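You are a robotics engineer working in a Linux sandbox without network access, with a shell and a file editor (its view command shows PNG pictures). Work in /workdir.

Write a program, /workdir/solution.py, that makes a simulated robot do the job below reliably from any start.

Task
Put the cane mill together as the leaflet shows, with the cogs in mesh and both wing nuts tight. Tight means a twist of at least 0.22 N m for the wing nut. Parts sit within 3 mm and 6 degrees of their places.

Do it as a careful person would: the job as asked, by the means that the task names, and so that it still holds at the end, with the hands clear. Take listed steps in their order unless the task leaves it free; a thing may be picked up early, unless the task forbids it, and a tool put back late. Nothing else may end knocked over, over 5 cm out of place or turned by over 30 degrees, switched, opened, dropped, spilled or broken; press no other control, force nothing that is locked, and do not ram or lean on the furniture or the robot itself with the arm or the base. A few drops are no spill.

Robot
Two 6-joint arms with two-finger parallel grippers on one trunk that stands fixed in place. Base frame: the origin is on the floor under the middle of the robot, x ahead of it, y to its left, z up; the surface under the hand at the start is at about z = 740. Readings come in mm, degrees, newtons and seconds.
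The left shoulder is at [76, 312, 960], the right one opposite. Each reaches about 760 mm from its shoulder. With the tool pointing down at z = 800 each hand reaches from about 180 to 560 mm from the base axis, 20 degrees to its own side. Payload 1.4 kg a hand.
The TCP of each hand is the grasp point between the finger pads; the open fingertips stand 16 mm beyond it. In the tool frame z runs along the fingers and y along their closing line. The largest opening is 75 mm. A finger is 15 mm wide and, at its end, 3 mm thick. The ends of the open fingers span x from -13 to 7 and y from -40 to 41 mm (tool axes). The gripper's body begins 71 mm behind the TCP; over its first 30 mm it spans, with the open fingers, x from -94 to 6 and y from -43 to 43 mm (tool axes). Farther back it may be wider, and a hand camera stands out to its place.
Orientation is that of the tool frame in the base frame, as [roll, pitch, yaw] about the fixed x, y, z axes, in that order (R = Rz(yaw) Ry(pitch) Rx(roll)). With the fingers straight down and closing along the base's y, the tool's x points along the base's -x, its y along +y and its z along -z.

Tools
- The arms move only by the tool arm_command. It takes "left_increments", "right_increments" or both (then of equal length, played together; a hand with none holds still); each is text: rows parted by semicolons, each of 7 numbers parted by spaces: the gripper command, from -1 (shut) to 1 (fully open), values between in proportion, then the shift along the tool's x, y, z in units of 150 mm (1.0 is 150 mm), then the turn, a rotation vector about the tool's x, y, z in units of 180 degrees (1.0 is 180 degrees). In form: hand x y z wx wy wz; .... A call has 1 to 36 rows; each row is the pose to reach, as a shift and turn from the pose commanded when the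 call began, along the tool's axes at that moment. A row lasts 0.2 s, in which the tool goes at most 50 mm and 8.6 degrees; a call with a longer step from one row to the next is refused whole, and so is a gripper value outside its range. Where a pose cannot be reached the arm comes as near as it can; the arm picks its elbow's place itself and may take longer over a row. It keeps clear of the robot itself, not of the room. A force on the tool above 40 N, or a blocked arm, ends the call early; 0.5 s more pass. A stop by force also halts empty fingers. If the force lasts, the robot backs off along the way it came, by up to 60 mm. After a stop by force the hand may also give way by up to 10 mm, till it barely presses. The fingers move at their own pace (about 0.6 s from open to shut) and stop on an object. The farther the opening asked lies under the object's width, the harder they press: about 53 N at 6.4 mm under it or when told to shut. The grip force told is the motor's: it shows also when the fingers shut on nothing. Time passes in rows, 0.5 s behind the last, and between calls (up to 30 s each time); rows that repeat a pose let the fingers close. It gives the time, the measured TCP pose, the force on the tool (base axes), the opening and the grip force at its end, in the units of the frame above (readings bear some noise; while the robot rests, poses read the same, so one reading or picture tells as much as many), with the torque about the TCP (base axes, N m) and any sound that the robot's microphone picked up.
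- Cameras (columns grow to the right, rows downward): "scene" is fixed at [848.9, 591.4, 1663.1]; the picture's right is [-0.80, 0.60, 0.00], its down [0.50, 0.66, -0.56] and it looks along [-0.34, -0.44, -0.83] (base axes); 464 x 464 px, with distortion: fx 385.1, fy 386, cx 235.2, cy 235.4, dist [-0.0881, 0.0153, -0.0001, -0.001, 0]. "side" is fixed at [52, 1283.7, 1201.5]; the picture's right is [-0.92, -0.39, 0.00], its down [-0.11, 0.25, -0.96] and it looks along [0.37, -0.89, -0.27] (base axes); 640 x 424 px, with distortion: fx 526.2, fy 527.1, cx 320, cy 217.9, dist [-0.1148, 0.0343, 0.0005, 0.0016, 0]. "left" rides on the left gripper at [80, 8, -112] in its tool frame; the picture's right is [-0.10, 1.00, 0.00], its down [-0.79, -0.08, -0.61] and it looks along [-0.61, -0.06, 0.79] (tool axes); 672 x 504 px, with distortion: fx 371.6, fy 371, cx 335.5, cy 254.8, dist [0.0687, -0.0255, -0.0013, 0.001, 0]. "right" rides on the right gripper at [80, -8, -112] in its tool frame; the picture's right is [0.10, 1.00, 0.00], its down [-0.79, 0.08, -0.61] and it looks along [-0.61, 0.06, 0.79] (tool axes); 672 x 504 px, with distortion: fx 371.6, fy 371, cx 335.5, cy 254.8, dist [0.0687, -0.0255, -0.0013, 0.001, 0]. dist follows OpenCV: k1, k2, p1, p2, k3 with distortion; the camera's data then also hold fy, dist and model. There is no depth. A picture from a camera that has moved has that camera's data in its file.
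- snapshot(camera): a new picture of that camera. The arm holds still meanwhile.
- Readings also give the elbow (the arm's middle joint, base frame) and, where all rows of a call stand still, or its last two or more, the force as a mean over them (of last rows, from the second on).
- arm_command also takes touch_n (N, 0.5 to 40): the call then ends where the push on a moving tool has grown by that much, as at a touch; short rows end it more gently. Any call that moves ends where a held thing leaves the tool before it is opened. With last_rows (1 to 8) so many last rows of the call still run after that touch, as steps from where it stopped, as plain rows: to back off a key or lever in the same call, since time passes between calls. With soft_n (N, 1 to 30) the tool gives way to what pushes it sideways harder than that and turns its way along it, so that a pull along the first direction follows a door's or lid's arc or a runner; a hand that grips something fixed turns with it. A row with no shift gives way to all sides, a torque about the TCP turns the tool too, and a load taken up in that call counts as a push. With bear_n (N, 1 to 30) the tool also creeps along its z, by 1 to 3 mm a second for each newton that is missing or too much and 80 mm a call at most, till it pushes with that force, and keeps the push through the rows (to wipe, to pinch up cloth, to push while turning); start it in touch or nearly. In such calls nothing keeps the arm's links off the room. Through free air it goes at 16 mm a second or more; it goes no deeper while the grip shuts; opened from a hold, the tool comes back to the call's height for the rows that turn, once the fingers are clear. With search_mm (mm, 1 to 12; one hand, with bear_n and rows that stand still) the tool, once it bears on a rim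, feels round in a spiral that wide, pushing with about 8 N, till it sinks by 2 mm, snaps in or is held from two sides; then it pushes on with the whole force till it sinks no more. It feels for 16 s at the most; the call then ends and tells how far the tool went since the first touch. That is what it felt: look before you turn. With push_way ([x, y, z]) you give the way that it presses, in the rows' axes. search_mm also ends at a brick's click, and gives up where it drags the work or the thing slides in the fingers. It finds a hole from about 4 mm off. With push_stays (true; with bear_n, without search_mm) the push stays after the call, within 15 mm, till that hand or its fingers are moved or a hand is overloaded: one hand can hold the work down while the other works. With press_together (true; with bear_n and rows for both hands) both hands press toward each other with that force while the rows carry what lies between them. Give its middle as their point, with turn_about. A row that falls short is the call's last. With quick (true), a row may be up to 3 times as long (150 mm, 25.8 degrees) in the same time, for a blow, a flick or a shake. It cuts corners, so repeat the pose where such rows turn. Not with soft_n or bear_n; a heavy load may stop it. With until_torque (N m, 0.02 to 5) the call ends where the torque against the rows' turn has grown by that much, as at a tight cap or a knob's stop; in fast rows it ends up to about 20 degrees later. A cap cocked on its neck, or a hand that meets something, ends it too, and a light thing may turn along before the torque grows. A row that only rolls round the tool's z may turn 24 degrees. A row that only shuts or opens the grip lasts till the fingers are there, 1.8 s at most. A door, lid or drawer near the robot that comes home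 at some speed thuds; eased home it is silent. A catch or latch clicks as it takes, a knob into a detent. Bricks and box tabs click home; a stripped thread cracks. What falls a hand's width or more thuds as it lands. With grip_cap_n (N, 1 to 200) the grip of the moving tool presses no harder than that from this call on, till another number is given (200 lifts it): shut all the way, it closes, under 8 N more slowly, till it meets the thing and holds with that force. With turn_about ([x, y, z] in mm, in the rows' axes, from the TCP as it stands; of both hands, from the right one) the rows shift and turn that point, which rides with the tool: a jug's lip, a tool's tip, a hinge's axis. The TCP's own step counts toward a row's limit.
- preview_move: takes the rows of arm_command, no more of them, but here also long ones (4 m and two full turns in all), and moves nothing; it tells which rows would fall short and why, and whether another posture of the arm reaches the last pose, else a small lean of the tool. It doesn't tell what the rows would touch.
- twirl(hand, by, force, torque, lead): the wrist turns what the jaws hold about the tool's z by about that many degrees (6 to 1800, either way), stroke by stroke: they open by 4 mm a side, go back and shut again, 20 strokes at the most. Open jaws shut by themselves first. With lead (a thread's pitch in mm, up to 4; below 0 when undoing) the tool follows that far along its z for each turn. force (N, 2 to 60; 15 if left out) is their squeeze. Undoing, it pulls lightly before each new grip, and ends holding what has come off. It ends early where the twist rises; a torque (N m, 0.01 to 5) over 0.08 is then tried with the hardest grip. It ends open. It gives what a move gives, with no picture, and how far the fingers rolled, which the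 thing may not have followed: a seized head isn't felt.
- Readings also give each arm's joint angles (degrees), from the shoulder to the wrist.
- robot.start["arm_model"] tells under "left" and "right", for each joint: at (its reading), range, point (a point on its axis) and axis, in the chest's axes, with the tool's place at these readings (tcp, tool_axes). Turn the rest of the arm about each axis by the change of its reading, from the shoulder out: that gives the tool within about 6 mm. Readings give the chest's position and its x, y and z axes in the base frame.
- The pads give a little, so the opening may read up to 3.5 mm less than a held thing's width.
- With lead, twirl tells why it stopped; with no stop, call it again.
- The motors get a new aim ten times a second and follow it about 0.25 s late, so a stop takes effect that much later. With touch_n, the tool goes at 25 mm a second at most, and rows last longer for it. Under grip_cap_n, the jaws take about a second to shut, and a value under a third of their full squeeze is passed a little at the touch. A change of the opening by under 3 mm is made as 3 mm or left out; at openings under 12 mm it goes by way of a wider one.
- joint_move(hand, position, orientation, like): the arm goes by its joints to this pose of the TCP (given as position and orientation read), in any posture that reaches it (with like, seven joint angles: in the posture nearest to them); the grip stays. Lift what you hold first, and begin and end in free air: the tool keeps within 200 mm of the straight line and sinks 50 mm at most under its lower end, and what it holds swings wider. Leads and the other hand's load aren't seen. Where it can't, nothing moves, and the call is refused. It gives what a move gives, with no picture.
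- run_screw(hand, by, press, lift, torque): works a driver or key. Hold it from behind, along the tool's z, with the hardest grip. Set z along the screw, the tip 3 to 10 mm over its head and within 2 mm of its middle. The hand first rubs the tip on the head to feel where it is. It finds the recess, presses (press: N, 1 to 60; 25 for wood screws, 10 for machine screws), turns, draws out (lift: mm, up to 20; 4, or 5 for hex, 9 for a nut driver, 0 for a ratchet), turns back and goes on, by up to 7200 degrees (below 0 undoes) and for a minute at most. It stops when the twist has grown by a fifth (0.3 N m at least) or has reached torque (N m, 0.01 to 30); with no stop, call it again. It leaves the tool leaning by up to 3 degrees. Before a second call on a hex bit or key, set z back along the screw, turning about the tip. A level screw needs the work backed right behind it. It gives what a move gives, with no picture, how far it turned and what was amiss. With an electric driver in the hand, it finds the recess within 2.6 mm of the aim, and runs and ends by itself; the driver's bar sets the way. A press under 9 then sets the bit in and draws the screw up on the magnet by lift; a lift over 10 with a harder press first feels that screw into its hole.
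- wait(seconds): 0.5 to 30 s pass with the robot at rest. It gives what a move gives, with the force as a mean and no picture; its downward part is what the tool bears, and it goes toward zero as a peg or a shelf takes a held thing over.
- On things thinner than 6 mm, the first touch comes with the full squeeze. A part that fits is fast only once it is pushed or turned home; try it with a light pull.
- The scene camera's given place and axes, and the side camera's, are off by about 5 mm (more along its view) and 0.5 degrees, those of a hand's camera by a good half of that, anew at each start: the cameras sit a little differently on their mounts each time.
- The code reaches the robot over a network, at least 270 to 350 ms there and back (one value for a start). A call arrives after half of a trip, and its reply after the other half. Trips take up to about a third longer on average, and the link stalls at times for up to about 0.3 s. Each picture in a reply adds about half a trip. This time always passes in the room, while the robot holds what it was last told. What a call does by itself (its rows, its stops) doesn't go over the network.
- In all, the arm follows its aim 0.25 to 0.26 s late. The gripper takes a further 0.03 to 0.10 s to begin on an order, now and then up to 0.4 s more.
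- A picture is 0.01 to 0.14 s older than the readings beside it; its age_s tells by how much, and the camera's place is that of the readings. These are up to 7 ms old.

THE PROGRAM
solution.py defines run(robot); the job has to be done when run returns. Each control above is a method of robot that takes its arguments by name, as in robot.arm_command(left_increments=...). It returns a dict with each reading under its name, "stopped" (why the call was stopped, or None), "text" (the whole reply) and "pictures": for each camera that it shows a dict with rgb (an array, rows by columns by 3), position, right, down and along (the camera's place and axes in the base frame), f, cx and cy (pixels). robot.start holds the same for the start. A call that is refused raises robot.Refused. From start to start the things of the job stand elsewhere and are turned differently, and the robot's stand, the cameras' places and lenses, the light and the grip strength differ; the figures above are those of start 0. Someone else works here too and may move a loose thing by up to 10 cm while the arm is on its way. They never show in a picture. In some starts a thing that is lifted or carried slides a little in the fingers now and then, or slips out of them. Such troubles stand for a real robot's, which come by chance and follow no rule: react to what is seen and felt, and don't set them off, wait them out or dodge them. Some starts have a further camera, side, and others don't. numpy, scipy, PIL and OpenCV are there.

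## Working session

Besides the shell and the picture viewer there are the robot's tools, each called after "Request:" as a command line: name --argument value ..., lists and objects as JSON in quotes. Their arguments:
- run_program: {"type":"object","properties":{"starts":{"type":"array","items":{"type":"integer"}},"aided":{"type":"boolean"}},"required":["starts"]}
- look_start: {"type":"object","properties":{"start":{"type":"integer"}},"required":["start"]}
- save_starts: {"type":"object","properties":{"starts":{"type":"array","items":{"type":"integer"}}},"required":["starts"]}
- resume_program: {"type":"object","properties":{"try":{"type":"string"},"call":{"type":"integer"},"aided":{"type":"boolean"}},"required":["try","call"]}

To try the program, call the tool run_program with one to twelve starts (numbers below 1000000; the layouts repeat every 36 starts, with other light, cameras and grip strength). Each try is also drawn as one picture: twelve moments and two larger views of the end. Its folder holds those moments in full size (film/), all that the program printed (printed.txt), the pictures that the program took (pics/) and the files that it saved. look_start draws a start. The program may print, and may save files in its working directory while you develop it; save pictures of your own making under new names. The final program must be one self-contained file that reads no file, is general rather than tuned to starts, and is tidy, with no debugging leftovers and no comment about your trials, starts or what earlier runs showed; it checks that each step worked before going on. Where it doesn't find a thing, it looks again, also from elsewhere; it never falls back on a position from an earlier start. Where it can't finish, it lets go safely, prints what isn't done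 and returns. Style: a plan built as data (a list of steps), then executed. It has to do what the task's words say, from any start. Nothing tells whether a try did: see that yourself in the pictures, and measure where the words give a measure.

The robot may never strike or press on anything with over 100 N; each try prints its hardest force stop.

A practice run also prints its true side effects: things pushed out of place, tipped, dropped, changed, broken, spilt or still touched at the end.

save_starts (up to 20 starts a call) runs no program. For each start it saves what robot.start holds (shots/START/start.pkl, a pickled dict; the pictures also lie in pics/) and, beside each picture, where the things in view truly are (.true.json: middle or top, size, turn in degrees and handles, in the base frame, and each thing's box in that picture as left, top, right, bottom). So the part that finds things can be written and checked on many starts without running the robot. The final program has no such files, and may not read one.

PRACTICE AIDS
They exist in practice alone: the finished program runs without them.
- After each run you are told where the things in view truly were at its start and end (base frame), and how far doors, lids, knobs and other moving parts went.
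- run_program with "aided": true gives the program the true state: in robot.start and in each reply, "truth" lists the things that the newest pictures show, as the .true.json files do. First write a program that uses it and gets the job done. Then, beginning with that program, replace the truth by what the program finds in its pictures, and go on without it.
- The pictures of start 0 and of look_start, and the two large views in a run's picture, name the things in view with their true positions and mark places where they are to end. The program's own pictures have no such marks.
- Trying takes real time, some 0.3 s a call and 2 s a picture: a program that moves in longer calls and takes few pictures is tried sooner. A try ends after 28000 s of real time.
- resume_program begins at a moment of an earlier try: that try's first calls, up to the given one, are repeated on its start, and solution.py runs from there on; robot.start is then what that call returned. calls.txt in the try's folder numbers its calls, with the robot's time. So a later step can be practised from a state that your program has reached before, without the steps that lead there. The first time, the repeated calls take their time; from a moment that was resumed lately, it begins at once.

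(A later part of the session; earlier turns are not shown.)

```bash
cd /workdir/src; cat a_head.py f_arm.py
```

```text
"""Assembles the cane mill with two arms, guided by the hand cameras.

Every part has a small solid model. Fitting the models' edges to pictures gives the places of
the parts and, against the fixed bed, the errors of the arms. Lengths are mm, angles degrees.
"""
import collections
import contextlib
import functools
import itertools
from typing import Callable, NamedTuple

import cv2
import numpy as np
from scipy.linalg import block_diag, null_space
from scipy.optimize import least_squares
from scipy.sparse.csgraph import dijkstra
from scipy.spatial import ConvexHull
from scipy.spatial.transform import Rotation

cv2.setNumThreads(1)

# ---------------------------------------------------------------------------------- geometry

UP = np.array([0.0, 0.0, 1.0])


def vec(*values):
    return np.array(values, float)


def norm(v):
    return float(np.linalg.norm(v))


def wrap(angle, period=360.0):
    return (angle + period / 2) % period - period / 2


def rot_x(angle):
    c, s = np.cos(np.radians(angle)), np.sin(np.radians(angle))
    return np.array([[1.0, 0, 0], [0, c, -s], [0, s, c]])


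def rot_y(angle):
    c, s = np.cos(np.radians(angle)), np.sin(np.radians(angle))
    return np.array([[c, 0, s], [0, 1.0, 0], [-s, 0, c]])


def rot_z(angle):
    c, s = np.cos(np.radians(angle)), np.sin(np.radians(angle))
    return np.array([[c, -s, 0], [s, c, 0], [0, 0, 1.0]])


def turn(rotation_vector):
    return cv2.Rodrigues(np.radians(np.asarray(rotation_vector, float)))[0]


def turn_of(matrix):
    return Rotation.from_matrix(matrix).as_rotvec(degrees=True)


class Pose:
    """A place p and axes R; pose @ other chains two poses, pose(points) carries points."""

    def __init__(self, p=(0, 0, 0), R=np.eye(3)):
        self.p, self.R = np.array(p, float), np.array(R, float)

    def __matmul__(self, other):
        return Pose(self.p + self.R @ other.p, self.R @ other.R)

    def __call__(self, points):
        return np.asarray(points, float) @ self.R.T + self.p

    def inv(self):
        return Pose(-self.R.T @ self.p, self.R.T)

    def shifted(self, shift):
        return Pose(self.p + shift, self.R)

    def nudged(self, step):
        """Shifted by step[:3] and turned about its own place by step[3:], in the outer axes."""
        return Pose(self.p + step[:3], turn(step[3:]) @ self.R)

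    def minus(self, other):
        """The step that nudges other into this pose."""
        return np.r_[self.p - other.p, turn_of(self.R @ other.R.T)]

    def turned_about(self, point, matrix):
        return Pose(point + matrix @ (self.p - point), matrix @ self.R)

    @property
    def yaw(self):
        return float(np.degrees(np.arctan2(self.R[1, 0], self.R[0, 0])))

    @property
    def tilt(self):
        return float(np.degrees(np.arccos(np.clip(self.R[2, 2], -1, 1))))


def upright(x, y, z, yaw=0.0):
    return Pose((x, y, z), rot_z(yaw))


# ------------------------------------------------------------------------------------ an arm
# A posture is the six angles that move, counted so that both arms share one chain of links.

LINKS = np.array([[(0, 0, 0), (0, 0, 1)], [(20, 0, 0), (0, 1, 0)], [(0, 0, 264), (0, 1, 0)],
                  [(-60, 0, 245), (0, 1, 0)], [(0, 0, 73.9), (1, 0, 0)], [(0, 0, 0), (0, 0, 1)]])
FLANGE = vec(44, 0, 166.4)
LOWEST, HIGHEST = vec(-100, -80, 32, -83, -83, -113), vec(100, 112, 168, 83, 83, 113)
STIFFNESS = np.radians([80, 80, 80, 10, 10, 10])            # N m per degree
FRICTION = vec(0.3, 1.18, 0.8, 0.64, 0.64, 0.6)             # degrees that a joint trails its command
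SHOULDER, WRIST_JOINTS = vec(0, 1, 0, 0, 0, 0), vec(0, 0, 0, 1, 1, 1)
# A dying shake of the wrist, which leaves its joints where they are told to be in spite of friction.
SHAKE = np.outer([1, -0.92, 0.85, -0.77, 0.69, -0.62, 0.54, -0.39, 0], [0, 0, 0, 2.5, 1.85, 1.85])
BACKLASH = 0.11                                             # degrees that the first joint lags behind its reading
PLAY = vec(0.07, 0.05, 0.05, 0.08, 0.1, 0.1)                # degrees that no calibration explains
# An arm's errors: joint offsets, sag per N m, shift of the shoulder, shift and turn of the hand.
USUAL_ERRORS = vec(*[0] * 6, 0, 0.1, 0.1, 0.3, 0.3, 0, *[0] * 9)
ERROR_SIZES = vec(*[2.0] * 6, 0.01, 0.06, 0.06, 0.2, 0.2, 0.1, 2, 2, 2, 1.2, 1.2, 1.5, 0.2, 0.2, 0.2)


def chain(posture):
    """The joints' places and axes and the tool's pose, counted from the shoulder."""
    place, R, places, axes = np.zeros(3), np.eye(3), [], []
    for angle, (link, axis) in zip(posture, LINKS):
        place = place + R @ link
        places.append(place)
        axes.append(R @ axis)
        R = R @ turn(axis * angle)
    return np.array(places), np.array(axes), Pose(place + R @ FLANGE, R)


def unchain(pose):
    """The posture that puts the tool at this pose; the elbow stays straight if it is too far."""
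    wrist = pose.p - pose.R @ FLANGE
    swing = np.degrees(np.arctan2(wrist[1], wrist[0]))
    R = rot_z(-swing) @ pose.R
    lean, dip = np.degrees([np.arcsin(np.clip(-R[1, 2], -1, 1)), np.arctan2(R[0, 2], R[2, 2]) % (2 * np.pi)])
    roll = Pose(R=rot_x(-lean) @ rot_y(-dip) @ R).yaw
    out, _, up = vec(norm(wrist[:2]), 0, wrist[2]) - LINKS[1, 0] - rot_y(dip) @ LINKS[4, 0]
    upper, lower = norm(LINKS[2, 0]), norm(LINKS[3, 0])
    bend = np.arccos(np.clip((out ** 2 + up ** 2 - upper ** 2 - lower ** 2) / (2 * upper * lower), -1, 1))
    shoulder = np.degrees(np.arctan2(out, up) - np.arctan2(lower * np.sin(bend), upper + lower * np.cos(bend)))
    elbow = np.degrees(bend - np.arctan2(*LINKS[3, 0, ::2]))
    return vec(swing, shoulder, elbow, dip - shoulder - elbow, lean, roll)


def lever_rates(places, axes, point):
    """The point's shift per radian of each joint, which is also its torque per newton."""
    return np.cross(axes, point - places).T


def own_weight(posture):
    """The torques that the arm's weight puts on its joints."""
    places, axes, tool = chain(posture)
    torques = np.zeros(6)
    for point, weight, joints in ((places[2], 10, 2), (places[3], 8, 3), (tool((-40, 0, -115)), 12, 6)):
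        levers = point - places[:joints]
        torques[:joints] -= weight * (axes[:joints, 0] * levers[:, 1] - axes[:joints, 1] * levers[:, 0]) / 1000
    return torques


@functools.lru_cache(8000)
def aimed(heading, pitch, bank=0):
    """The tool's axes with the fingers leaning by pitch toward the heading; without bank, they close level."""
    return rot_z(heading) @ rot_x(bank) @ rot_y(-pitch) @ np.diag([-1.0, 1, -1])


def eased(count):
    return 0.5 - 0.5 * np.cos(np.pi * np.arange(1, count + 1) / count)


class Trouble(Exception):
    """Something did not go as planned."""


class Lost(Trouble):
    """A thing is not where it was believed to be."""

    def __init__(self, thing, how):
        super().__init__(f"the {thing.kind} {how}")
        self.thing = thing


class Push(NamedTuple):
    """A force (N, base axes) at a point in the tool's frame, and a twist (N m) about the vertical."""
    force: np.ndarray = np.zeros(3)
    point: np.ndarray = np.zeros(3)
    twist: float = 0.0


class Arm:
    """One arm: where its hand truly is, and commands that make up for its soft, sticky joints."""

    def __init__(self, robot, name):
        self.robot, self.name, self.side = robot, name, 1 if name == "left" else -1
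        self.shoulder = np.round(robot.start["chest position"]) + vec(60, 300 * self.side, 0)
        self.errors, self.fix = USUAL_ERRORS.copy(), Pose()
        self.bias, self.band, self.ways = vec(0, -0.2, -0.1, -0.1, 0, 0), FRICTION.copy(), np.zeros(6)
        self.opening, self.strain, self.swing = 75.0, np.zeros(6), 0.0
        self.held, self.grasp, self.span, self.watching, self.mate = None, None, 0.0, False, None
        self.read(robot.start)
        self.sent = self.posture.copy()
        self.first_picture = robot.start["pictures"][name]
        self.mount = chain(self.posture)[2].shifted(self.shoulder).inv() @ View(self.first_picture).pose

    def read(self, reply):
        R = Rotation.from_euler("xyz", reply[self.name + "_orientation"], degrees=True).as_matrix()
        self.posture = unchain(Pose(reply[self.name + "_position"] - self.shoulder, R))
        self.width, self.reply = reply[self.name + "_width"], reply
        self.swing = np.clip(self.swing, self.posture[0] - BACKLASH, self.posture[0] + BACKLASH)

    def check_load(self):
        if self.held and self.width < 0.6 * self.span:
            thing, self.held = self.held, None
            thing.pose = self.tool @ self.grasp
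            raise Lost(thing, "has slipped out of the fingers")

    def tool_at(self, posture, errors=None):
        """The hand's true pose when the joints read this posture."""
        offsets, sag, shift, hand = np.split(self.errors if errors is None else errors, [6, 12, 15])
        tool = chain(posture + offsets + sag * own_weight(posture + offsets))[2]
        return tool.shifted(self.shoulder + shift) @ Pose().nudged(hand) @ self.fix

    def posture_for(self, pose):
        offsets, sag, shift, hand = np.split(self.errors, [6, 12, 15])
        angles = unchain((pose @ (Pose().nudged(hand) @ self.fix).inv()).shifted(-self.shoulder - shift))
        return angles - offsets - sag * own_weight(angles - sag * own_weight(angles))

    @property
    def stand(self):
        """The posture, with the first joint where its backlash has left it."""
        return np.r_[self.swing, self.posture[1:]]

    @property
    def tool(self):
        return self.tool_at(self.stand)

    def room(self, pose):
        """How many degrees the joint nearest to its limit has left at this pose."""
        posture = self.posture_for(pose)
        return min((posture - LOWEST).min(), (HIGHEST - posture).min())

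    def give(self, posture, push):
        """How many degrees the joints give under the held thing's weight and a push."""
        places, axes, tool = chain(posture)
        torques = push.force @ lever_rates(places, axes, tool(push.point)) / 1000 + push.twist * axes[:, 2]
        if self.held:
            middle = tool(self.grasp(self.held.model.middle))
            torques += WEIGHTS.get(self.held.kind, 0.0) * lever_rates(places, axes, middle)[2] / 1000
        return torques / STIFFNESS

    def send(self, commands, opening=None, **options):
        """Plays postures as rows, adding rows where a step is too long. Returns why it stopped."""
        self.opening = self.opening if opening is None else opening
        rows, last = [], self.sent
        for command in commands:
            step = chain(command)[2].minus(chain(last)[2]) / (3 if options.get("quick") else 1)
            rows += list(np.linspace(last, command, 2 + int(max(norm(step[:3]) / 46, norm(step[3:]) / 8)))[1:])
            last = command
        for first in range(0, len(rows), 36):
            origin, lines = chain(self.sent)[2].inv(), []
            for row in rows[first:first + 36]:
                step = origin @ chain(row)[2]
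                numbers = self.opening / 37.5 - 1, *step.p / 150, *turn_of(step.R) / 180
                lines.append(" ".join(f"{number:.6f}" for number in numbers))
            reply = self.robot.arm_command(**{self.name + "_increments": ";".join(lines)}, **options)
            self.read(reply)
            self.sent = rows[first:first + 36][-1]
            broken_off = reply["stopped"] or "bear_n" in options or "out of reach" in reply["text"]
            if reply["stopped"]:
                self.mate.get_in_step()
            if broken_off:
                self.get_in_step()
            self.check_load()
            if broken_off:
                return reply["stopped"] or "it fell short"
        return None

    def get_in_step(self):
        """Commands the pose in which the arm stands, after a call that has left its command unknown.

        A call that is stopped does that to both arms.
        """
        self.ways, self.strain = np.zeros(6), self.give(self.posture, Push())
        self.sent = np.clip(self.posture + self.bias + self.strain, LOWEST - 5, HIGHEST)
        pose = chain(self.sent)[2].shifted(self.shoulder)
        with contextlib.suppress(self.robot.Refused):
            self.read(self.robot.joint_move(
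                hand=self.name, position=list(pose.p), like=self.reply[self.name + "_joint angles"],
                orientation=list(Rotation.from_matrix(pose.R).as_euler("xyz", degrees=True))))

    def leads(self, posture, ways):
        """How far the commands have to be ahead of joints that move these ways; load adds friction."""
        return self.bias + ways * self.band * (1 + 0.075 * (own_weight(posture)[1] - 8.5) * SHOULDER)

    def follow(self, postures, push=Push(), learn=True, rest=1, **options):
        """Goes through the postures, leading each joint by its friction and by the push."""
        commands, last, moved = [], self.posture, np.zeros(6)
        lead = np.clip(self.sent - last - self.strain, self.leads(last, -1), self.leads(last, 1))
        fading = self.strain - self.give(last, push)
        for count, posture in enumerate(postures):
            self.strain = self.give(posture, push) + fading * max(0.0, 1 - (count + 1) / min(len(postures), 5))
            going = np.abs(posture - last) > 0.03
            ways = np.where(going, np.sign(posture - last), self.ways)
            lead = np.where(going, self.leads(posture, ways), lead)
            moved = np.where(ways == self.ways, moved, 0) + np.abs(posture - last) * going
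            last, self.ways = np.where(going, posture, last), ways
            commands.append(last + lead + self.strain)
            if abs(posture[0] - postures[-1][0]) > 3 * BACKLASH:
                self.swing = posture[0]
        stopped = self.send(commands + commands[-1:] * rest, **options)
        if learn and not stopped:
            self.learn(moved > 1.0)
        return stopped

    def learn(self, moved):
        """Takes note of how far the joints that have just moved trail their commands."""
        surprise = self.sent - self.strain - self.posture - self.leads(self.posture, self.ways)
        if (np.abs(surprise) > 2.2 * FRICTION + 0.1).any():
            return self.get_in_step()
        surprise = np.clip(surprise, -0.5, 0.5) * moved
        self.bias = np.clip(self.bias + 0.25 * surprise, -0.7 * FRICTION, 0.5 * FRICTION)
        self.band = np.clip(self.band + 0.2 * surprise * self.ways, 0.65 * FRICTION, 1.4 * FRICTION)

    def travel(self, corners, pace=1.0, **options):
        """Goes by the joints from corner to corner, slowing down at each."""
        postures, last = [], self.posture
        for corner in corners:
            poses = [chain(posture)[2] for posture in np.linspace(last, corner, 5)]
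            steps = [b.minus(a) for a, b in zip(poses, poses[1:])]
            length = 4 * max(max(norm(step[:3]) / 42, norm(step[3:]) / 7.5) for step in steps)
            postures += [last + share * (corner - last) for share in eased(2 + int(1.5 * length / pace))]
            last = corner
        return self.follow(postures, **options)

    def line(self, start, goal, speed):
        """The postures of a straight move at about this many mm a second."""
        step = goal.minus(start)
        count = 1 + int(max(norm(step[:3]), 3 * norm(step[3:])) / (0.2 * speed) + 0.7)
        return [self.posture_for(start.nudged(share * step)) for share in eased(count)]

    def slide(self, goal, speed=60.0, **options):
        return self.follow(self.line(self.tool_at(self.posture), goal, speed), **options)

    def arc(self, start, pivot, angle, pace):
        """The postures in which the hand goes round an upright axis at about so many degrees a second."""
        count = 2 + int(abs(angle) / (0.2 * pace))
        shares = (eased(count) + np.arange(1, count + 1) / count) / 2
        return [self.posture_for(start.turned_about(pivot, rot_z(share * angle))) for share in shares]

    def rates(self, point):
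        """Per degree of each joint, the shift of a point in the tool's frame and the turn about the vertical."""
        places, axes, tool = chain(self.posture + self.errors[:6])
        return np.vstack([np.radians(lever_rates(places, axes, tool(point))), axes[:, 2]])

    def aim(self, point, goal, within, spin_within=None):
        """Turns the wrist alone until the shoulder alone would lower the tool's point to where it is in the goal pose.

        With spin_within, it also brings the tool's turn about the vertical to that of the goal.
        """
        extra, joints = np.zeros(6), [1, 3, 4] + [5] * bool(spin_within)
        for _ in range(3):
            rates, turns = self.rates(point), np.zeros(6)
            miss = np.r_[goal(point) - self.tool(point), goal.minus(self.tool)[5]]
            turns[joints] = np.linalg.solve(rates[:len(joints), joints], miss[:len(joints)])
            miss -= rates[:, 1] * miss[2] / rates[2, 1]
            if norm(miss[:2]) < within and abs(miss[3]) < (spin_within or np.inf):
                break
            moving = WRIST_JOINTS * (np.abs(turns) > vec(0, 0, 0, 0.12 * within, 0.17 * within, 0.4 * (spin_within or 1)))
            wanted = self.posture + moving * np.clip(turns, -3, 3)
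            self.send(wanted + self.bias + self.strain + moving * (extra + np.sign(turns) * SHAKE))
            extra += 0.5 * moving * np.clip(wanted - self.posture, -0.5, 0.5)
            self.ways = np.zeros(6)

    def sink(self, point, height, speed=12.0, free=False):
        """Takes the tool's point to this height by the shoulder alone; free says that it will touch nothing."""
        drop = height - self.tool(point)[2]
        angle = drop / self.rates(point)[2, 1]
        again, self.ways = (self.ways == np.sign(angle) * SHOULDER).all(), np.sign(angle) * SHOULDER
        first = self.sent if again else self.posture + self.leads(self.posture, self.ways) + self.strain
        self.send([first + share * angle * SHOULDER for share in np.linspace(0, 1, 2 + int(abs(drop) / (0.2 * speed)))])
        self.learn(SHOULDER * free)

    def press(self, push):
        """Builds up this push where the hand stands."""
        more = self.give(self.posture, push) - self.strain
        self.strain = self.strain + more
        return self.send([self.sent + share * more for share in (0.25, 0.5, 0.75, 1, 1)])

    def slacken(self, opening=None):
        """Takes all force out of the command, so that no joint moves when the fingers let go."""
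        self.ways, self.strain = np.zeros(6), self.give(self.posture, Push())
        return self.send([self.posture + self.bias + self.strain] * 3, opening=opening)

    def grip(self, opening, **options):
        return self.send([self.sent] * 3, opening=opening, **options)

    def snapshot(self):
        view = View(self.robot.snapshot(camera=self.name)["pictures"][self.name])
        view.pose = self.tool @ self.mount
        view.screens = [(hand_model(round(self.width)), self.mount.inv(), 1.5)]
        return view

    def correct(self, view):
        """Takes the hand to be where its fitted view says."""
        self.fix = Pose()
        self.fix = self.tool.inv() @ view.pose @ self.mount.inv()

    def find_mount(self):
        """Fits the camera's place on the hand to the outline of the fingers in its first picture."""
        view, hand, found = View(self.first_picture), Thing("hand", Pose(), finger_outline(self.width)), []
        for shift in itertools.product((0, -4, 4), (0, -3, 3), (0, -7, 7)):
            view.pose = self.mount @ Pose(shift)
            fit([view], [hand], [], {view: loose(3, 3, 4, 0.1, 0.1, 0.1)}, (8, 6, 4, 3, 2, 1.5, 1, 1))
            found.append((edge_support([view], hand, [])[0] - 0.003 * norm(view.pose.p - self.mount.p), view.pose))
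        self.mount = best_of(found)[1]

    def balls(self, posture, opening, load=None):
        """Balls that cover the hand, what it holds (points in the tool's frame) and the forearm."""
        places = chain(posture + self.errors[:6] + self.errors[6:12] * own_weight(posture))[0]
        hand = hand_balls(2 * round(opening / 2), self.side)
        if load is not None:
            hand = np.vstack([hand, np.c_[load, np.zeros(len(load))]])
        links = np.r_[np.linspace(places[2], places[3], 10), np.linspace(places[3], places[4], 4)]
        centres = np.vstack([self.tool_at(posture)(hand[:, :3]), links + self.shoulder])
        return centres, np.r_[hand[:, 3], np.full(len(links), 48)]

    def load(self):
        """Points that cover the held thing, in the tool's frame."""
        return self.grasp(self.held.model.skin(7)) if self.held else None

    def limbs(self, posture=None):
        """The hand, wrist and forearm as things that stand in the other arm's way and view."""
        posture = self.posture if posture is None else posture
        tool, (places, axes, _) = self.tool_at(posture), chain(posture + self.errors[:6])
        along = (places[3] - places[2]) / norm(places[3] - places[2])
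        forearm = Pose(places[2] + self.shoulder, np.array([np.cross(axes[2], along), axes[2], along]).T)
        return [Thing("arm", tool, hand_model(round(self.width))), Thing("arm", tool, WRIST),
                Thing("arm", forearm, FOREARM)]

    def facing(self, point, distance, pitch, swing):
        """The pose in which the camera has the point in the part of its picture that the fingers leave free."""
        R = aimed(np.degrees(np.arctan2(*(point - self.shoulder)[1::-1])) + swing, pitch)
        return Pose(point - R @ self.mount((0, -0.36 * distance, distance)), R)
```

```bash
cd /workdir/src; cat h_cell.py
```

```text
# ------------------------------------------------------------------------------ the workplace

LANDMARKS = ("post", "guide", "beam")
CAMERA_DOUBT = vec(3, 3, 3, 0.5, 0.5, 0.5)      # how far a hand's camera may be from where its arm tells


class Cell:
    """Both arms and all that stands on the table: safe ways to move, and looking at things."""

    def __init__(self, robot):
        self.robot, self.things, self.missing, self.bed, self.built = robot, [], [], None, {}
        self.dice = np.random.default_rng(0)
        self.arms = {name: Arm(robot, name) for name in ("left", "right")}

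    def other(self, arm):
        return self.arms["right" if arm.side > 0 else "left"]

    def nearest(self, point):
        return self.arms["left" if point[1] > 0 else "right"]

    def loose(self, kind):
        """The things of this kind that are not built in yet."""
        return [thing for thing in self.things if thing.kind == kind and not thing.seat]

    def besides(self, *things):
        return [thing for thing in self.things if thing not in things]

    def landmarks(self):
        return [self.bed] + [thing for thing in self.things if thing.seat and thing.kind in LANDMARKS]

    def clearances(self, arm, postures, obstacles=None, opening=None, load=None, tips=True):
        """For each posture, how near the arm and its load come to the obstacles (40 mm at the most).

        Without tips, the ends of the fingers count as 6 mm higher: they may come close to what is under them.
        """
        balls = [arm.balls(posture, arm.width if opening is None else opening, load) for posture in postures]
        centres, radii = np.array([ball[0] for ball in balls]), balls[0][1]
        if not tips:
            for ball, posture in zip(centres, postures):
                ends = np.linalg.norm(ball - arm.tool_at(posture).p, axis=1) < 55
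                ball[ends, 2] = np.maximum(ball[ends, 2], ball[ends, 2].min() + 6)
        gaps = np.minimum(centres[..., 2] - radii - TABLE, 40)
        reach = (radii + 40)[:, None]
        low, high = centres - reach, centres + reach
        lowest, highest = low.min((0, 1)), high.max((0, 1))
        for thing in self.besides(arm.held) + self.other(arm).limbs() if obstacles is None else obstacles:
            corners = thing.pose(thing.model.corners)
            least, most = corners.min(0), corners.max(0)
            if (lowest < most).all() and (highest > least).all():
                near = (low < most).all(2) & (high > least).all(2)
                apart = thing.model.gaps(thing.pose.inv()(centres[near])) - np.broadcast_to(radii, near.shape)[near]
                gaps[near] = np.minimum(gaps[near], apart)
        return gaps.min(1)

    def way_out(self, arm, pose, opening=None):
        """The nearest pose with room all round, from which a straight slide leads to this one."""
        load, things = arm.load(), self.besides(arm.held)
        shifts = [vec(0, 0, rise) for rise in (0, 15, 30, 50, 75)]
        shifts += [rot_z(turned) @ vec(aside, 0, rise) for turned in range(0, 360, 45)
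                   for aside, rise in ((18, 12), (36, 12), (56, 15))]
        found = []
        for shift in sorted(shifts, key=lambda shift: norm(shift * (1.3, 1.3, 1))):
            if arm.room(pose.shifted(shift)) > -2:
                postures = [arm.posture_for(pose.shifted(share * shift)) for share in np.linspace(0, 1, 5)]
                gaps = self.clearances(arm, postures, things, opening, load)
                if gaps.min() > min(gaps[0], 6) - 1:
                    found.append((gaps[-1] - 0.05 * norm(shift), shift))
                    if gaps[-1] > 16:
                        break
        return pose.shifted(best_of(found)[1]) if found else pose

    def route(self, arm, goal, margin, opening):
        """The corners of a short way to the goal posture that keeps this far from everything, or None."""
        load, ends = arm.load(), np.array([arm.posture, goal])
        end_places = np.array([arm.tool_at(end).p for end in ends])
        end_gaps = self.clearances(arm, ends, None, opening, load)

        def free(postures):
            away = np.linalg.norm([arm.tool_at(posture).p - end_places for posture in postures], axis=2)
            needed = np.minimum((end_gaps - 3 + away * margin / 200).min(1), margin)
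            return self.clearances(arm, postures, None, opening, load) >= needed

        @functools.lru_cache(None)
        def clear(i, j):
            count = 3 + int(np.abs((corners[j] - corners[i]) * (9, 9, 7, 4, 3, 2)).sum() / 16)
            postures = np.linspace(corners[i], corners[j], count)
            return all(free(some).all() for some in (postures[count // 2::count], postures[::3], postures[1::3], postures[2::3]))

        shifts = [(0, 0, 30), (0, 0, 70), (0, 0, 130), (-70, 0, 20), (-70, 0, 90), (0, -50 * arm.side, 60), (0, 50 * arm.side, 60)]
        corners = [*ends, *[arm.posture_for(arm.tool_at(end).shifted(shift)) for end in ends for shift in shifts]]
        corners += [ends[0] + share * (goal - ends[0]) + (0, -back, bend, level * (back - bend), 0, 0)
                    for share, level in ((0, 1), (0.3, 0.6), (0.5, 0.6), (0.7, 0.6), (1, 1))
                    for back, bend in ((8, 0), (18, 4), (30, 14), (45, 22))]
        corners += [corner + self.dice.normal(0, (10, 8, 12, 20, 15, 25)) for corner in corners * (margin < 20) * 2]
        corners = np.clip(corners, np.minimum(LOWEST, ends.min(0)), np.maximum(HIGHEST, ends.max(0)))
        if clear(0, 1):
            return corners[1:2]
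        efforts = np.abs((corners[:, None] - corners) * (1.4, 1.6, 1.2, 1, 1, 1)).max(2) + 6
        efforts[:, ~free(corners)] = np.inf
        for _ in range(600):
            before, way = dijkstra(efforts, indices=0, return_predecessors=True)[1], [1]
            if before[1] < 0:
                break
            while way[0]:
                way.insert(0, before[way[0]])
            blocked = next((leg for leg in zip(way, way[1:]) if not clear(*leg)), None)
            if blocked is None:
                return corners[way[1:]]
            efforts[blocked] = np.inf
        return None

    def withdraw(self, arm):
        """Slides the hand out to where it has room."""
        for _ in range(3):
            out = self.way_out(arm, arm.tool)
            if norm(out.p - arm.tool.p) < 1:
                break
            arm.slide(out, 50, learn=False)

    def make_way(self, arm, poses):
        """Sends the other arm off if it is where this one has to go."""
        postures, other = [arm.posture_for(pose) for pose in poses], self.other(arm)
        free = self.clearances(arm, postures, [], load=arm.load())
        if (self.clearances(arm, postures, other.limbs(), load=arm.load()) < np.minimum(free, 30)).any():
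            self.park(other)

    def move(self, arm, pose, margins=(24, 14), **options):
        """Takes the hand to the pose round all that is in the way; tells whether there was a way."""
        self.withdraw(arm)
        arm.fix, arm.watching = Pose(), False
        for margin in margins:
            corners = self.route(arm, arm.posture_for(pose), margin, max(arm.width, options.get("opening", 0)))
            if corners is not None:
                stopped = arm.travel(corners, pace=0.8 if arm.held else 1.0, **options)
                if stopped:
                    raise Trouble(f"the {arm.name} arm was stopped: {stopped}")
                return True
        return False

    def go(self, arm, pose, **options):
        """The same, with the other arm sent off if need be."""
        self.make_way(arm, [pose])
        if not self.move(arm, pose, (24,), **options):
            self.park(self.other(arm))
            if not self.move(arm, pose, (24, 14, 8), **options):
                raise Trouble(f"there is no clear way for the {arm.name} arm")

    def park(self, arm):
        """Takes the arm out of the other one's way."""
        if arm.side * arm.tool.p[1] < 330:
            self.move(arm, Pose((370, 400 * arm.side, TABLE + 230), aimed(0, 5)), (24, 14, 8))
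        arm.watching = False

    def picture(self, arm):
        """A new view from this hand, in which the other arm is known to hide things."""
        view = arm.snapshot()
        view.screens += [(limb.model, view.pose.inv() @ limb.pose, 3) for limb in self.other(arm).limbs()]
        return view

    def face(self, arm, point, distance, pitch, swing=0.0):
        """A view of the point, as nearly from this distance and side as is safe."""
        self.park(self.other(arm))
        changes = itertools.product((0, 20, -20, 45, -45), (0, 10, -10, 20, 35), (0, 0.15, 0.3, 0.6, -0.2))
        for more_swing, more_pitch, farther in sorted(changes, key=lambda c: norm(np.multiply(c, (1, 1.5, 120)))):
            pose = arm.facing(point, distance * (1 + farther), pitch + more_pitch, swing + more_swing)
            if arm.room(pose) > 2 and self.clearances(arm, [arm.posture_for(pose)], opening=75)[0] > 25:
                self.go(arm, pose, opening=arm.opening if arm.held else 75, rest=2)
                return self.look(arm)[0] if self.bed else self.picture(arm)
        raise Trouble(f"the {arm.name} camera cannot get a view")

    def watch(self, arm, poses, sights):
        """Places the other hand's camera where it shows the sights (things) while this arm goes to the poses."""
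        eye = self.other(arm)
        limbs = [limb for pose in [*poses, arm.tool] for limb in arm.limbs(arm.posture_for(pose))]
        scene, view = self.besides(arm.held) + limbs[:3], View(eye.first_picture)
        view.screens = [(hand_model(75), eye.mount.inv(), 1.5)]
        middle = np.mean([thing.pose(thing.model.middle) for thing in sights], 0)
        own_sight = (poses[0] @ arm.mount).p - middle

        def worth(pose):
            view.pose = pose @ eye.mount
            seen = [sum(visible_edges(view, thing, scene)[2].sum() for thing in things) + 2
                    for things in [self.landmarks(), *zip(sights)]]
            sight = view.pose.p - middle
            crossing = min(norm(np.cross(sight, own_sight)) / norm(sight) / norm(own_sight), 0.85)
            return crossing * np.exp(np.log(seen).mean()) / norm(sight) ** 2

        def clear(pose):
            return self.clearances(eye, [eye.posture_for(pose)], self.things + limbs, 75)[0] > 35

        places = [eye.facing(middle - lower * UP, distance, pitch, swing)
                  for distance in (230, 270, 320, 380) for lower in (0, 0.3 * (middle[2] - self.bed.pose.p[2]))
                  for pitch in range(5, 60, 10) for swing in (-60, -40, -20, 0, 20, 40, 60)]
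        ranked = sorted((pose for pose in places if eye.room(pose) > 3), key=worth, reverse=True)
        best = next(filter(clear, ranked), None)
        if best is None:
            self.park(eye)
        elif not (eye.watching and clear(eye.tool) and worth(eye.tool) > 0.9 * worth(best)):
            eye.watching = self.move(eye, best, opening=75, rest=2)

    def look(self, arm, unsure=()):
        """Takes pictures at the mill and corrects by them the poses of the hands and of the held thing.

        Also corrects those of the unsure things, each within its spread.
        """
        arms, held = [arm] + [self.other(arm)] * self.other(arm).watching, arm.held
        views = [self.picture(one) for one in arms]
        if held:
            held.pose = arm.tool @ arm.grasp
        for one, view in zip(arms, views):
            find_camera(view, self.landmarks(), self.things)
            one.correct(view)
        spreads = {view: loose(*CAMERA_DOUBT) for view in views} | dict(unsure)
        marks = self.landmarks() + [thing for thing in unsure if thing.kind not in LANDMARKS]
        if held:
            held.pose = arm.tool @ arm.grasp
            find_held(views, held, marks, self.things, spreads, arm.tool)
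        else:
            fit(views, marks, self.things, spreads, (2, 1.5, 1, 1))
        for one, view in zip(arms, views):
            one.correct(view)
        if held:
            arm.grasp = arm.tool.inv() @ held.pose
        return views


def find_camera(view, marks, scene):
    """Fits a view's pose to the landmarks; unless they show well at once, it also starts from askew."""
    start, found = view.pose, []
    for askew in itertools.product((0, -1, 1), (0, -1, 1), (0,)):
        view.pose = start @ Pose(R=turn(askew))
        fit([view], marks, scene, {view: loose(*CAMERA_DOUBT)}, (6, 5, 4, 3, 2, 1.5, 1))
        supports, counts = np.array([edge_support([view], mark, scene) for mark in marks]).T
        support = supports @ counts / (counts.sum() + 10)
        found.append((support - 0.004 * norm(view.pose.minus(start) / CAMERA_DOUBT) ** 2, view.pose))
        if found[0][0] > 0.62 or counts.sum() < 25:
            break
    view.pose = best_of(found)[1]


def find_held(views, thing, marks, scene, spreads, tool):
    """Fits the views together with a thing in the first one's hand, which may have slid or swung in the fingers."""
    lever, across, found = thing.pose.p - tool.p, tool.R[:, 1], []
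    slides = hinged(block_diag(np.c_[UP, np.cross(across, UP)], across[:, None]), lever)
    spreads = spreads | {thing: hinged(loose(1.2, 0.5, 1.2, 0.3, 1.5, 1, axes=tool.R), lever)}
    starts = {owner: owner.pose for owner in spreads}
    for drop, reach, swing in ((0, 0, 0), (0, 2, 4), (3, 6, 9), (18, 10, 9)):
        set_poses(starts | {thing: starts[thing].shifted(-drop * UP)})
        if reach:
            search(views, thing, scene, slides * (reach, 1 + reach / 4, swing), (6, 4, 2))
        fit(views, marks + [thing], scene, spreads, (4, 3, 3, 2, 2, 1.5, 1, 1, 1), thing)
        support = np.mean([edge_support([view], thing, scene)[0] for view in views])
        found.append((support - 0.03 * (reach > 0) - 0.03 * (drop > 0), {owner: owner.pose for owner in spreads}))
        if found[0][0] > 0.6:
            break
    note("slide", tuple(pair[0] for pair in found))
    set_poses(best_of(found)[1])
```

```bash
cd /workdir/src; kill 11696; cat j_grasp.py k_put.py
```

```text
# ---------------------------------------------------------------------------- taking a thing

END, TIP, PAD = (0, 0, 13), (0, 0, 9), (-3, 0, 1)       # places between the fingers, in the tool's frame
TAKING = (0, 50)                                        # heights over a thing that the hand which takes it has to reach
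SQUARE, LENGTHWISE, CROSSWISE = (0, 90, 180, 270), (0, 180), (90, 270)


class Grip(NamedTuple):
    """A way to hold a thing: its point lies at the pad, across the width. A rough one will not do for fitting."""
    point: tuple
    width: float
    pad: tuple
    headings: tuple = tuple(range(0, 360, 10))      # of the hand, in the thing's frame
    cost: float = 0.0
    rough: bool = False
    bank: float = 0.0                               # at 90 degrees, the fingers close along the thing's axis
    spare: float = 8.0                              # room beside each open finger

    def tool(self, heading, pitch):
        """The tool's pose in the thing's frame."""
        R = aimed(heading, pitch, self.bank)
        return Pose(self.point - R @ self.pad, R)

    @functools.lru_cache(None)
    def spun(self, angle):
        """The bare grip, as it lies once the thing has been turned about its axis by this angle."""
        return self._replace(point=tuple(np.round(rot_z(angle) @ self.point, 3) + 0.0), spare=0, cost=0)


def end_to_end(length, pad=TIP):
    """The grips on both ends of a thing that lies on its side."""
    return [Grip((0, 0, length / 2), length, pad, cost=4, rough=True, bank=bank) for bank in (-90, 90)]


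GRIPS = {
    "bush": [Grip((0, 0, 17), 28, TIP), Grip((0, 0, 14.5), 28, TIP, cost=2, rough=True),
             Grip((0, 0, 3), 19.5, TIP, cost=3, rough=True), *end_to_end(19),
             *[Grip((0, 0, 11), 30, TIP, cost=12, rough=True, bank=bank) for bank in (-60, -30, 30, 60)]],
    "side roller": [Grip((0, 0, 104), 12, PAD), Grip((0, 0, 48), 44, TIP, cost=3, rough=True)],
    "drive roller": [Grip((0, 0, 106), 12, PAD), Grip((0, 0, 48), 44, TIP, cost=3, rough=True)],
    "post": [Grip((0, 0, 56), 30, PAD, SQUARE), Grip((0, 0, 68), 30, PAD, SQUARE, 1), Grip((0, 0, 60), 30, TIP, SQUARE, 3),
             Grip((0, 0, 41), 30, TIP, SQUARE, 3, True), Grip((0, 0, 74), 30, END, SQUARE, 5, True)],
    "beam": [Grip((x, 0, 11), 44, TIP, LENGTHWISE, abs(x) / 6, abs(x) > 20) for x in (0, -15, 15, -35, 35, -60, 60)],
    "guide": [Grip((0, 0, 48), 66, PAD, CROSSWISE), Grip((0, 0, 48), 14, PAD, LENGTHWISE),
              *[Grip((0, y, 45), 66, TIP, CROSSWISE, 3, True) for y in (-3, 3)], *end_to_end(62, END),
              Grip((0, 0, 56), 66, END, CROSSWISE, 4, True)],
    "strainer": [Grip((0, 0, 18), 44, TIP), Grip((0, 0, 21), 44, TIP, cost=1), Grip((0, 0, 8), 44, TIP, cost=3, rough=True),
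                 *end_to_end(24, (0, 0, 22))],
    "crank": [Grip((0, 0, 14), 26, TIP, LENGTHWISE), Grip((0, 0, 22.5), 26, TIP, CROSSWISE, 2),
              Grip((60, 0, 9), 15.4, TIP, LENGTHWISE, 3), Grip((0, 0, 20), 26, END, CROSSWISE, 4, True), *end_to_end(23)],
    "grip": [Grip((0, 0, 26), 25, PAD), Grip((0, 0, 28), 25, TIP, cost=3), *end_to_end(46)],
    "wing nut": [Grip((0, 0, 10), 16.4, TIP, LENGTHWISE), *end_to_end(11, END),
                 *[Grip((0, y, 15), 43, END, CROSSWISE, 7, True) for y in (-3, 0, 3)]],
}


class Hold(NamedTuple):
    """A plan for one hand to carry a thing: the tool in the thing's frame, and where the thing goes."""
    cost: float
    arm: Arm
    thing: Thing
    grip: Grip
    tool: Pose
    goal: Pose
    final: bool = True      # not to a stop on the way


def gape(width, spare):
    return min(75.0, width + 2 * spare)


def cheapest(holds):
    return min(filter(None, holds), key=lambda hold: hold.cost, default=None)


def least_gap(points, things):
    return min(thing.model.gaps(thing.pose.inv()(points)).min() for thing in things)


def resting_places(cell, thing, stance, period):
    """Poses in this stance, turned in various ways, on free table near the middle."""
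    others, skin = cell.besides(thing), thing.model.skin(9)
    spots = list(itertools.product(range(330, 640, 20), range(-440, 441, 40))) + cell.dice.uniform(-6, 6, 2)
    spots = sorted(spots, key=lambda spot: norm((spot - cell.bed.pose((0, -155, 0))[:2]) * (1.5, 1)))
    for yaw in range(0, period, 30):
        turned = upright(0, 0, TABLE, cell.bed.pose.yaw + yaw) @ stance
        for spot in spots:
            pose = turned.shifted((*(spot - turned(thing.model.middle)[:2]), 0))
            points = pose(skin)
            if points[:, 0].min() > NEAR_EDGE + 25 and least_gap(points, others) > 28:
                yield pose
                break


class Planner:
    """Finds how the hands can carry one thing to a step's place, with all others standing as they do.

    At a stop on the table the thing changes hands, is turned, or is stood up by a quarter turn.
    """

    def __init__(self, cell, thing, step):
        self.cell, self.thing, self.step, self.others = cell, thing, step, cell.besides(thing)
        self.place = cell.bed.pose @ step.place
        self.grips = GRIPS[thing.kind] + [grip._replace(spare=4.0, cost=grip.cost + 8) for grip in GRIPS[thing.kind]]
        for name in ("strain", "squeeze", "takings", "stops", "onward"):
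            setattr(self, name, functools.lru_cache(None)(getattr(self, name)))

    def strain(self, arm, pose, heights, grip, heading, pitch):
        """The cost of the arm's posture with this grip, which it has to keep at these heights over the pose."""
        R = pose.R @ aimed(heading, pitch, grip.bank)
        if abs(R[2, 1]) > (0.45 if heights == TAKING else 0.12) or R[2, 2] > -0.3 or R[2, 0] > 0.72:
            return np.inf
        tool = pose @ grip.tool(heading, pitch)
        *_, lean, roll = unchain(tool.shifted(-arm.shoulder))
        room = -1 if abs(roll) > HIGHEST[5] + 5 else min(arm.room(tool.shifted(UP * height)) for height in heights)
        awkward = abs(roll) / 40 + abs(lean) / 25 + 2.2 * abs(R[2, 0] / R[2, 2]) + 20 * abs(R[2, 1])
        return np.inf if room < 1 else 30 / (room + 1) + awkward + 60 * max(R[2, 0] - 0.55, -R[2, 0] - 0.77, 0)

    def squeeze(self, arm, pose, heights, grip, heading, pitch):
        """The cost of how near the open hand comes to the thing itself and to others."""
        tool, taking = grip.tool(heading, pitch), heights == TAKING
        own = hand_balls(2 * round(gape(grip.width, grip.spare if taking else 5) / 2), arm.side)
        for height in (0, 6, 12) if taking else (0,):
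            if (self.thing.model.gaps(tool(own[:, :3]) + height * pose.R[2]) - own[:, 3] - 6 * (own[:, 2] < -60)).min() < 1:
                return np.inf
        postures = [arm.posture_for((pose @ tool).shifted(UP * (heights[0] + height))) for height in (0, 12, 25, 45)]
        opening = gape(grip.width, grip.spare if taking else 4)
        if self.cell.clearances(arm, postures[:1], self.others, opening)[0] < -2:
            return np.inf
        gap = self.cell.clearances(arm, postures, self.others, opening, tips=False).min()
        return np.inf if gap < 1.5 else 24 / min(gap, 12) - 2

    def takings(self, arm, start):
        """The ways (cost, grip, heading, pitch) in which the arm reaches the thing."""
        ways = [(grip.cost + self.strain(arm, start, TAKING, grip.spun(0), *way), grip, *way)
                for grip in self.grips for way in itertools.product(grip.headings, [0] if grip.bank else range(-180, 180, 5))]
        return sorted((way for way in ways if way[0] < np.inf), key=lambda way: way[0])

    def hold(self, arm, start, goal, final=True):
        """The best way for this arm to carry the thing from start to the goal: the step's place, or a stop.

        A thing that is tipped on the way to a stop may be let go while it still leans.
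        """
        step, kind, best, least = self.step, self.thing.kind, None, np.inf
        heights = (step.let_go, max(step.entry, step.via[2]) + 18) if final else (0, 38)
        slack = 0 if final or abs(start.tilt - goal.tilt) < 30 else LEANS.get(kind, 0)
        for first, grip, heading, pitch in self.takings(arm, start):
            if first > least or final and grip.rough:
                continue
            ends = [(grip.spun(spin), (heading + spin) % 360, pitch + lean)
                    for spin in range(0, 360, PERIODS.get(kind, 10)) for lean in ({0} if grip.bank else {0, slack, -slack})]
            costs = [first + self.strain(arm, goal, heights, *end) + 2 * (end[2] != pitch) for end in ends]
            for cost, end in sorted(zip(costs, ends)):
                if cost < least:
                    cost += self.squeeze(arm, start, TAKING, grip, heading, pitch)
                if cost < least:
                    cost += self.squeeze(arm, goal, heights, *end)
                if cost < least:
                    tool = grip.tool(heading, pitch)
                    best, least = Hold(cost, arm, self.thing, grip, tool, goal @ Grip.tool(*end) @ tool.inv(), final), cost
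        return best

    def stops(self, lying):
        kind = self.thing.kind
        period = 360 if lying else PERIODS.get(kind, 30) * (not kind.endswith("roller"))
        return [pose for stance in STANCES[kind][lying:][:1] for pose in resting_places(self.cell, self.thing, stance, period)]

    def onward(self, start, count):
        """The best first carry from this pose by way of so many stops at the most, at the cost of the whole way."""
        arms = self.cell.arms
        if not count:
            return cheapest(self.hold(arms[hand], start, self.place) for hand in self.step.hands)
        best = self.onward(start, count - 1)
        if not best or best.cost > (25 if start.tilt > 45 else 13):
            for stop in self.stops(False) + (self.stops(True) if start.tilt > 45 and start is self.thing.pose else []):
                rest, toll = self.onward(stop, count - 1), 6 if stop.tilt > 45 else 2
                if rest and (not best or rest.cost + toll + 2 < best.cost):
                    hold = cheapest(self.hold(arm, start, stop, False) for arm in arms.values())
                    weight = 0.3 if start.tilt < 45 else 0.8
                    best = cheapest([best, hold and hold._replace(cost=rest.cost + toll + weight * hold.cost)])
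        return best


def plan_carry(cell, step, things):
    """The next carry of one of the things on its way to the step's place, or None."""
    planners = [Planner(cell, thing, step) for thing in things]
    for count in range(4):
        best = cheapest(planner.onward(planner.thing.pose, count) for planner in planners)
        if best and (best.cost < 13 or count > 1 or count and best.cost < 40):
            break
    return best


def close_on(arm, goal):
    """From just over it, brings the open fingers to the goal pose."""
    arm.aim(TIP, goal, 1.5)
    for short in (2.0, 0.3, 0.0):
        if arm.tool(TIP)[2] - goal(TIP)[2] > 1.3:
            arm.sink(TIP, goal(TIP)[2] + short, free=short > 1)


def seize(cell, hold):
    """Goes over the thing, looks at it from near and from nearer, and grips it."""
    arm, thing, width = hold.arm, hold.thing, hold.grip.width
    others, spin = cell.besides(thing), thing.kind in PERIODS or thing.pose.tilt > 45

    def over(height):
        return (thing.pose @ hold.tool).shifted(UP * height)

    cell.make_way(arm, [over(0)])
    cell.go(arm, cell.way_out(arm, over(60), gape(width, 14)), opening=gape(width, 14), rest=2)
    support = pin_down(cell.picture(arm), thing, others, 8, 8 * spin, DEPTHS)
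    note("far", support, thing.pose.p)
    if support < 0.27:
        raise Lost(thing, "is not where it was")
    arm.slide(over(25), opening=gape(width, hold.grip.spare), rest=2)
    nearer = pin_down(cell.picture(arm), thing, others, 4, 3 * spin, DEPTHS[:3])
    note("near", nearer, thing.pose.p)
    if nearer < 0.45 * support:
        raise Lost(thing, "has been moved")
    arm.slide(over(10), 40, rest=2)
    close_on(arm, over(0))
    grasp = arm.tool.inv() @ thing.pose
    arm.grip(0, grip_cap_n=200)
    if not (0.55 * width if hold.grip.rough else width - 4.5) < arm.width < width + 2.5:
        arm.slacken(gape(max(width, arm.width), hold.grip.spare))
        arm.slide(over(60), 40, learn=False)
        raise Lost(thing, "was missed by the fingers")
    point = grasp(hold.grip.point)
    if len(hold.grip.headings) <= len(SQUARE) or hold.grip.bank:
        grasp = grasp.turned_about(point, turn(np.degrees(np.cross(grasp.R @ hold.tool.R[:, 1], (0, 1, 0)))))
    thing.haunts = [thing.pose, hold.goal]
    arm.held, arm.grasp, arm.span = thing, grasp.shifted((0, -point[1], 0)), arm.width


def lift(cell, arm):
    """Raises the held thing straight up until it is free of all others."""
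    others, skin = cell.besides(arm.held), arm.tool(arm.load())
    for rise in (48, 70, 100, 130):
        if least_gap(skin + UP * rise, others) > 3:
            break
    arm.slide(arm.tool.shifted(UP * rise), 40, learn=False)


def let_go(cell, arm, pose):
    """Opens the fingers as far as there is room, and rises till the camera shows the thing."""
    thing, spares = arm.held, (10, 8, 6, 4)
    roomy = [cell.clearances(arm, [arm.posture], opening=gape(arm.width, spare), tips=False)[0] > 3 for spare in spares]
    arm.held, thing.pose, thing.haunts = None, pose, []
    arm.slacken(gape(arm.width, spares[np.argmax(roomy[:-1] + [True])]))
    top = thing.pose(thing.model.corners)[:, 2].max()
    arm.slide(arm.tool.shifted(UP * max(top + 30 - arm.tool.p[2], 25)), 50, rest=2, learn=False)


# ----------------------------------------------------------------------------- fitting a part

class Step(NamedTuple):
    """One piece of work on one part."""
    name: str
    work: Callable
    kind: str
    place: Pose             # in the bed's frame
    entry: float = 0.0      # how far over its place the part begins to go in
    onto: tuple = ()        # the earlier steps whose parts it meets, from the first to the last
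    via: tuple = (0, 0, 0)  # a point that it has to come by, counted from its place
    let_go: float = 0.0     # how far over its place it may be let go
    twist: float = 0.0      # how far it is turned to the right before it is let go
    hands: tuple = ("left", "right")


YAW_PLAY = {"post": 2.0, "side roller": 3.0, "drive roller": 1.5, "guide": 0.7, "beam": 0.3, "crank": 1.0}
TRIES = 12


def shifted_goal(cell, step, goal, which=0):
    """The goal, moved along with one of the parts that the thing has to meet."""
    if not step.onto:
        return goal
    part, mouth = cell.built[step.onto[which]], goal.p + UP * step.entry
    move = part.pose @ part.seat.inv()
    return goal.nudged(np.r_[(move(mouth) - mouth)[:2], 0, 0, 0, move.yaw * (step.kind == "crank")])


def receivers(cell, step):
    """The parts that the step has to meet, and how far each may have moved."""
    parts = [cell.built[name] for name in step.onto]
    return {part: loose(0.5, 0.5, 0.3, *[0.05 if part.kind == "beam" else 0.4] * 2,
                        {"beam": 0.3, "bush": 0}.get(part.kind, 3)) for part in parts}


def lowest_hold(cell, arm, goal, entry):
    """How far over the goal the hand has to let go so that it touches nothing."""
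    heights = np.arange(0, entry, 1.0)[:12]
    postures = [arm.posture_for(goal.shifted(UP * height) @ arm.grasp.inv()) for height in heights]
    return heights[np.argmax(np.r_[cell.clearances(arm, postures)[:-1] > 0, True])]


def feel_in(cell, arm, step, seat, count):
    """From just over its place, lowers the held thing into it; tells whether it got to the bottom.

    Each further try aims a little farther out, to another side.
    """
    mouth, goal, entry = shifted_goal(cell, step, seat), shifted_goal(cell, step, seat, -1), step.entry
    floor, outward = lowest_hold(cell, arm, goal, entry), (goal.p - arm.shoulder) * (1, 1, 0)
    offset = (0.4 * np.eye(3) + 0.85 * count ** 0.55 * rot_z(137 * count - 137)) @ outward / norm(outward)

    def height():
        return (arm.tool @ arm.grasp).p[2] - goal.p[2]

    def push(force):
        return Push(-force * UP, arm.grasp.p)

    arm.aim(arm.grasp.p, mouth.shifted(offset + UP * entry) @ arm.grasp.inv(), 0.7, YAW_PLAY.get(step.kind))
    note("aimed", floor, mouth)
    arm.sink(arm.grasp.p, goal.p[2] + entry - 3)
    note("sunk", mouth)
    arm.press(push(5))
    note("pressed", mouth)
    for again, force in enumerate((3, 6, 6)):
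        if again and floor + 4 < height() < entry - 4.5:
            cell.look(arm)
            note("stuck", goal)
            arm.slide(goal.shifted(UP * (height() + 2)) @ arm.grasp.inv(), 20, learn=False)
        if floor + 2 + 2 * (again > 1) < height() < entry - 4.5:
            arm.slide(goal.shifted(UP * (floor - 2)) @ arm.grasp.inv(), 45, push=push(force), learn=False)
            note("home", goal)
    return height() < min(floor + 4, entry - 4.5) and norm(((arm.tool @ arm.grasp).p - goal.p)[:2]) < 9


def bring(cell, arm, step, goal):
    """Carries the held thing to over its goal, with the other hand's camera looking on."""
    via = cell.bed.pose.R @ (*step.via[:2], max(step.via[2], step.entry))
    ends = [goal.shifted(shift) @ arm.grasp.inv() for shift in (via + 22 * UP, 0 * UP)]
    cell.make_way(arm, ends)
    cell.go(arm, cell.way_out(arm, ends[0]), rest=2)
    cell.watch(arm, ends, [Thing(step.kind, goal.shifted(UP * (step.entry + 10))), *receivers(cell, step)])
    cell.look(arm)
    note("staged", goal)
    near = shifted_goal(cell, step, goal).shifted(via + 12 * UP) @ arm.grasp.inv()
    if any(step.via) or norm((arm.tool.p - near.p)[:2]) > 10:
        arm.slide(near, 30, rest=2, learn=False)


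def in_place(cell, step, thing):
    """Whether the thing sits in the step's place; how it is turned counts where pegs or rods decide that."""
    miss = thing.pose.minus(shifted_goal(cell, step, cell.bed.pose @ step.place, -1))
    if step.twist:
        miss[2] = max(miss[2], 0) if miss[2] > -10 else miss[2]
    return (norm(miss[:3]) < 3.5 and thing.pose.tilt < 6
            and (thing.kind not in ("guide", "beam") or abs(wrap(miss[5], 180)) < 5))


def check_seat(cell, arm, thing, entry):
    """Looks where the thing that the arm has let go has come to rest."""
    views, goal, found = cell.look(arm), thing.pose, []
    for rise, aside in ((0, 0), (4, 0), (8, 0), (entry, 0), (0, 18), (entry, 12)):
        thing.pose = goal.shifted(UP * rise)
        if aside:
            search(views, thing, cell.things, loose(aside, aside, 0, 0, 0, 10 * (thing.kind in PERIODS)), (10, 6, 4, 2))
        fit(views, [thing], cell.things, {thing: loose(1, 1, 2, 2, 2, 3 * (thing.kind in PERIODS))}, (4, 3, 2, 1.5, 1, 1))
        found.append((edge_support(views, thing, cell.things)[0] - 0.08 * (rise + aside > 0), thing.pose))
    support, thing.pose = best_of(found)
    note("left", thing.pose.minus(goal), tuple(pair[0] for pair in found))
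    if support < 0.36:
        thing.pose = goal
        raise Lost(thing, "is not to be seen in its place")


def put(cell, arm, step, seat):
    """Carries the held thing to its seat, fits it there, lets go and looks how it sits."""
    thing = arm.held
    bring(cell, arm, step, seat)
    for count in range(TRIES):
        arm.slide(shifted_goal(cell, step, seat).shifted(UP * (step.entry + 10)) @ arm.grasp.inv(), 30, rest=2, learn=False)
        cell.look(arm, receivers(cell, step))
        note("looked", shifted_goal(cell, step, seat), *[thing.pose.minus(thing.seat) for thing in receivers(cell, step)])
        if feel_in(cell, arm, step, seat, count):
            break
        arm.slide(arm.tool.shifted(UP * (seat.p[2] + step.entry + 20 - (arm.tool @ arm.grasp).p[2])), 40, learn=False)
    else:
        raise Trouble(f"the {thing.kind} does not go into its place")
    goal = shifted_goal(cell, step, seat, -1)
    if step.twist:
        arm.follow(arm.arc(arm.tool, goal.p, -step.twist, 35), Push(-4 * UP, arm.grasp.p), learn=False)
        goal = Pose(goal.p, rot_z((arm.tool @ arm.grasp).yaw))
        note("twisted", goal)
    let_go(cell, arm, goal)
    check_seat(cell, arm, thing, step.entry)
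```

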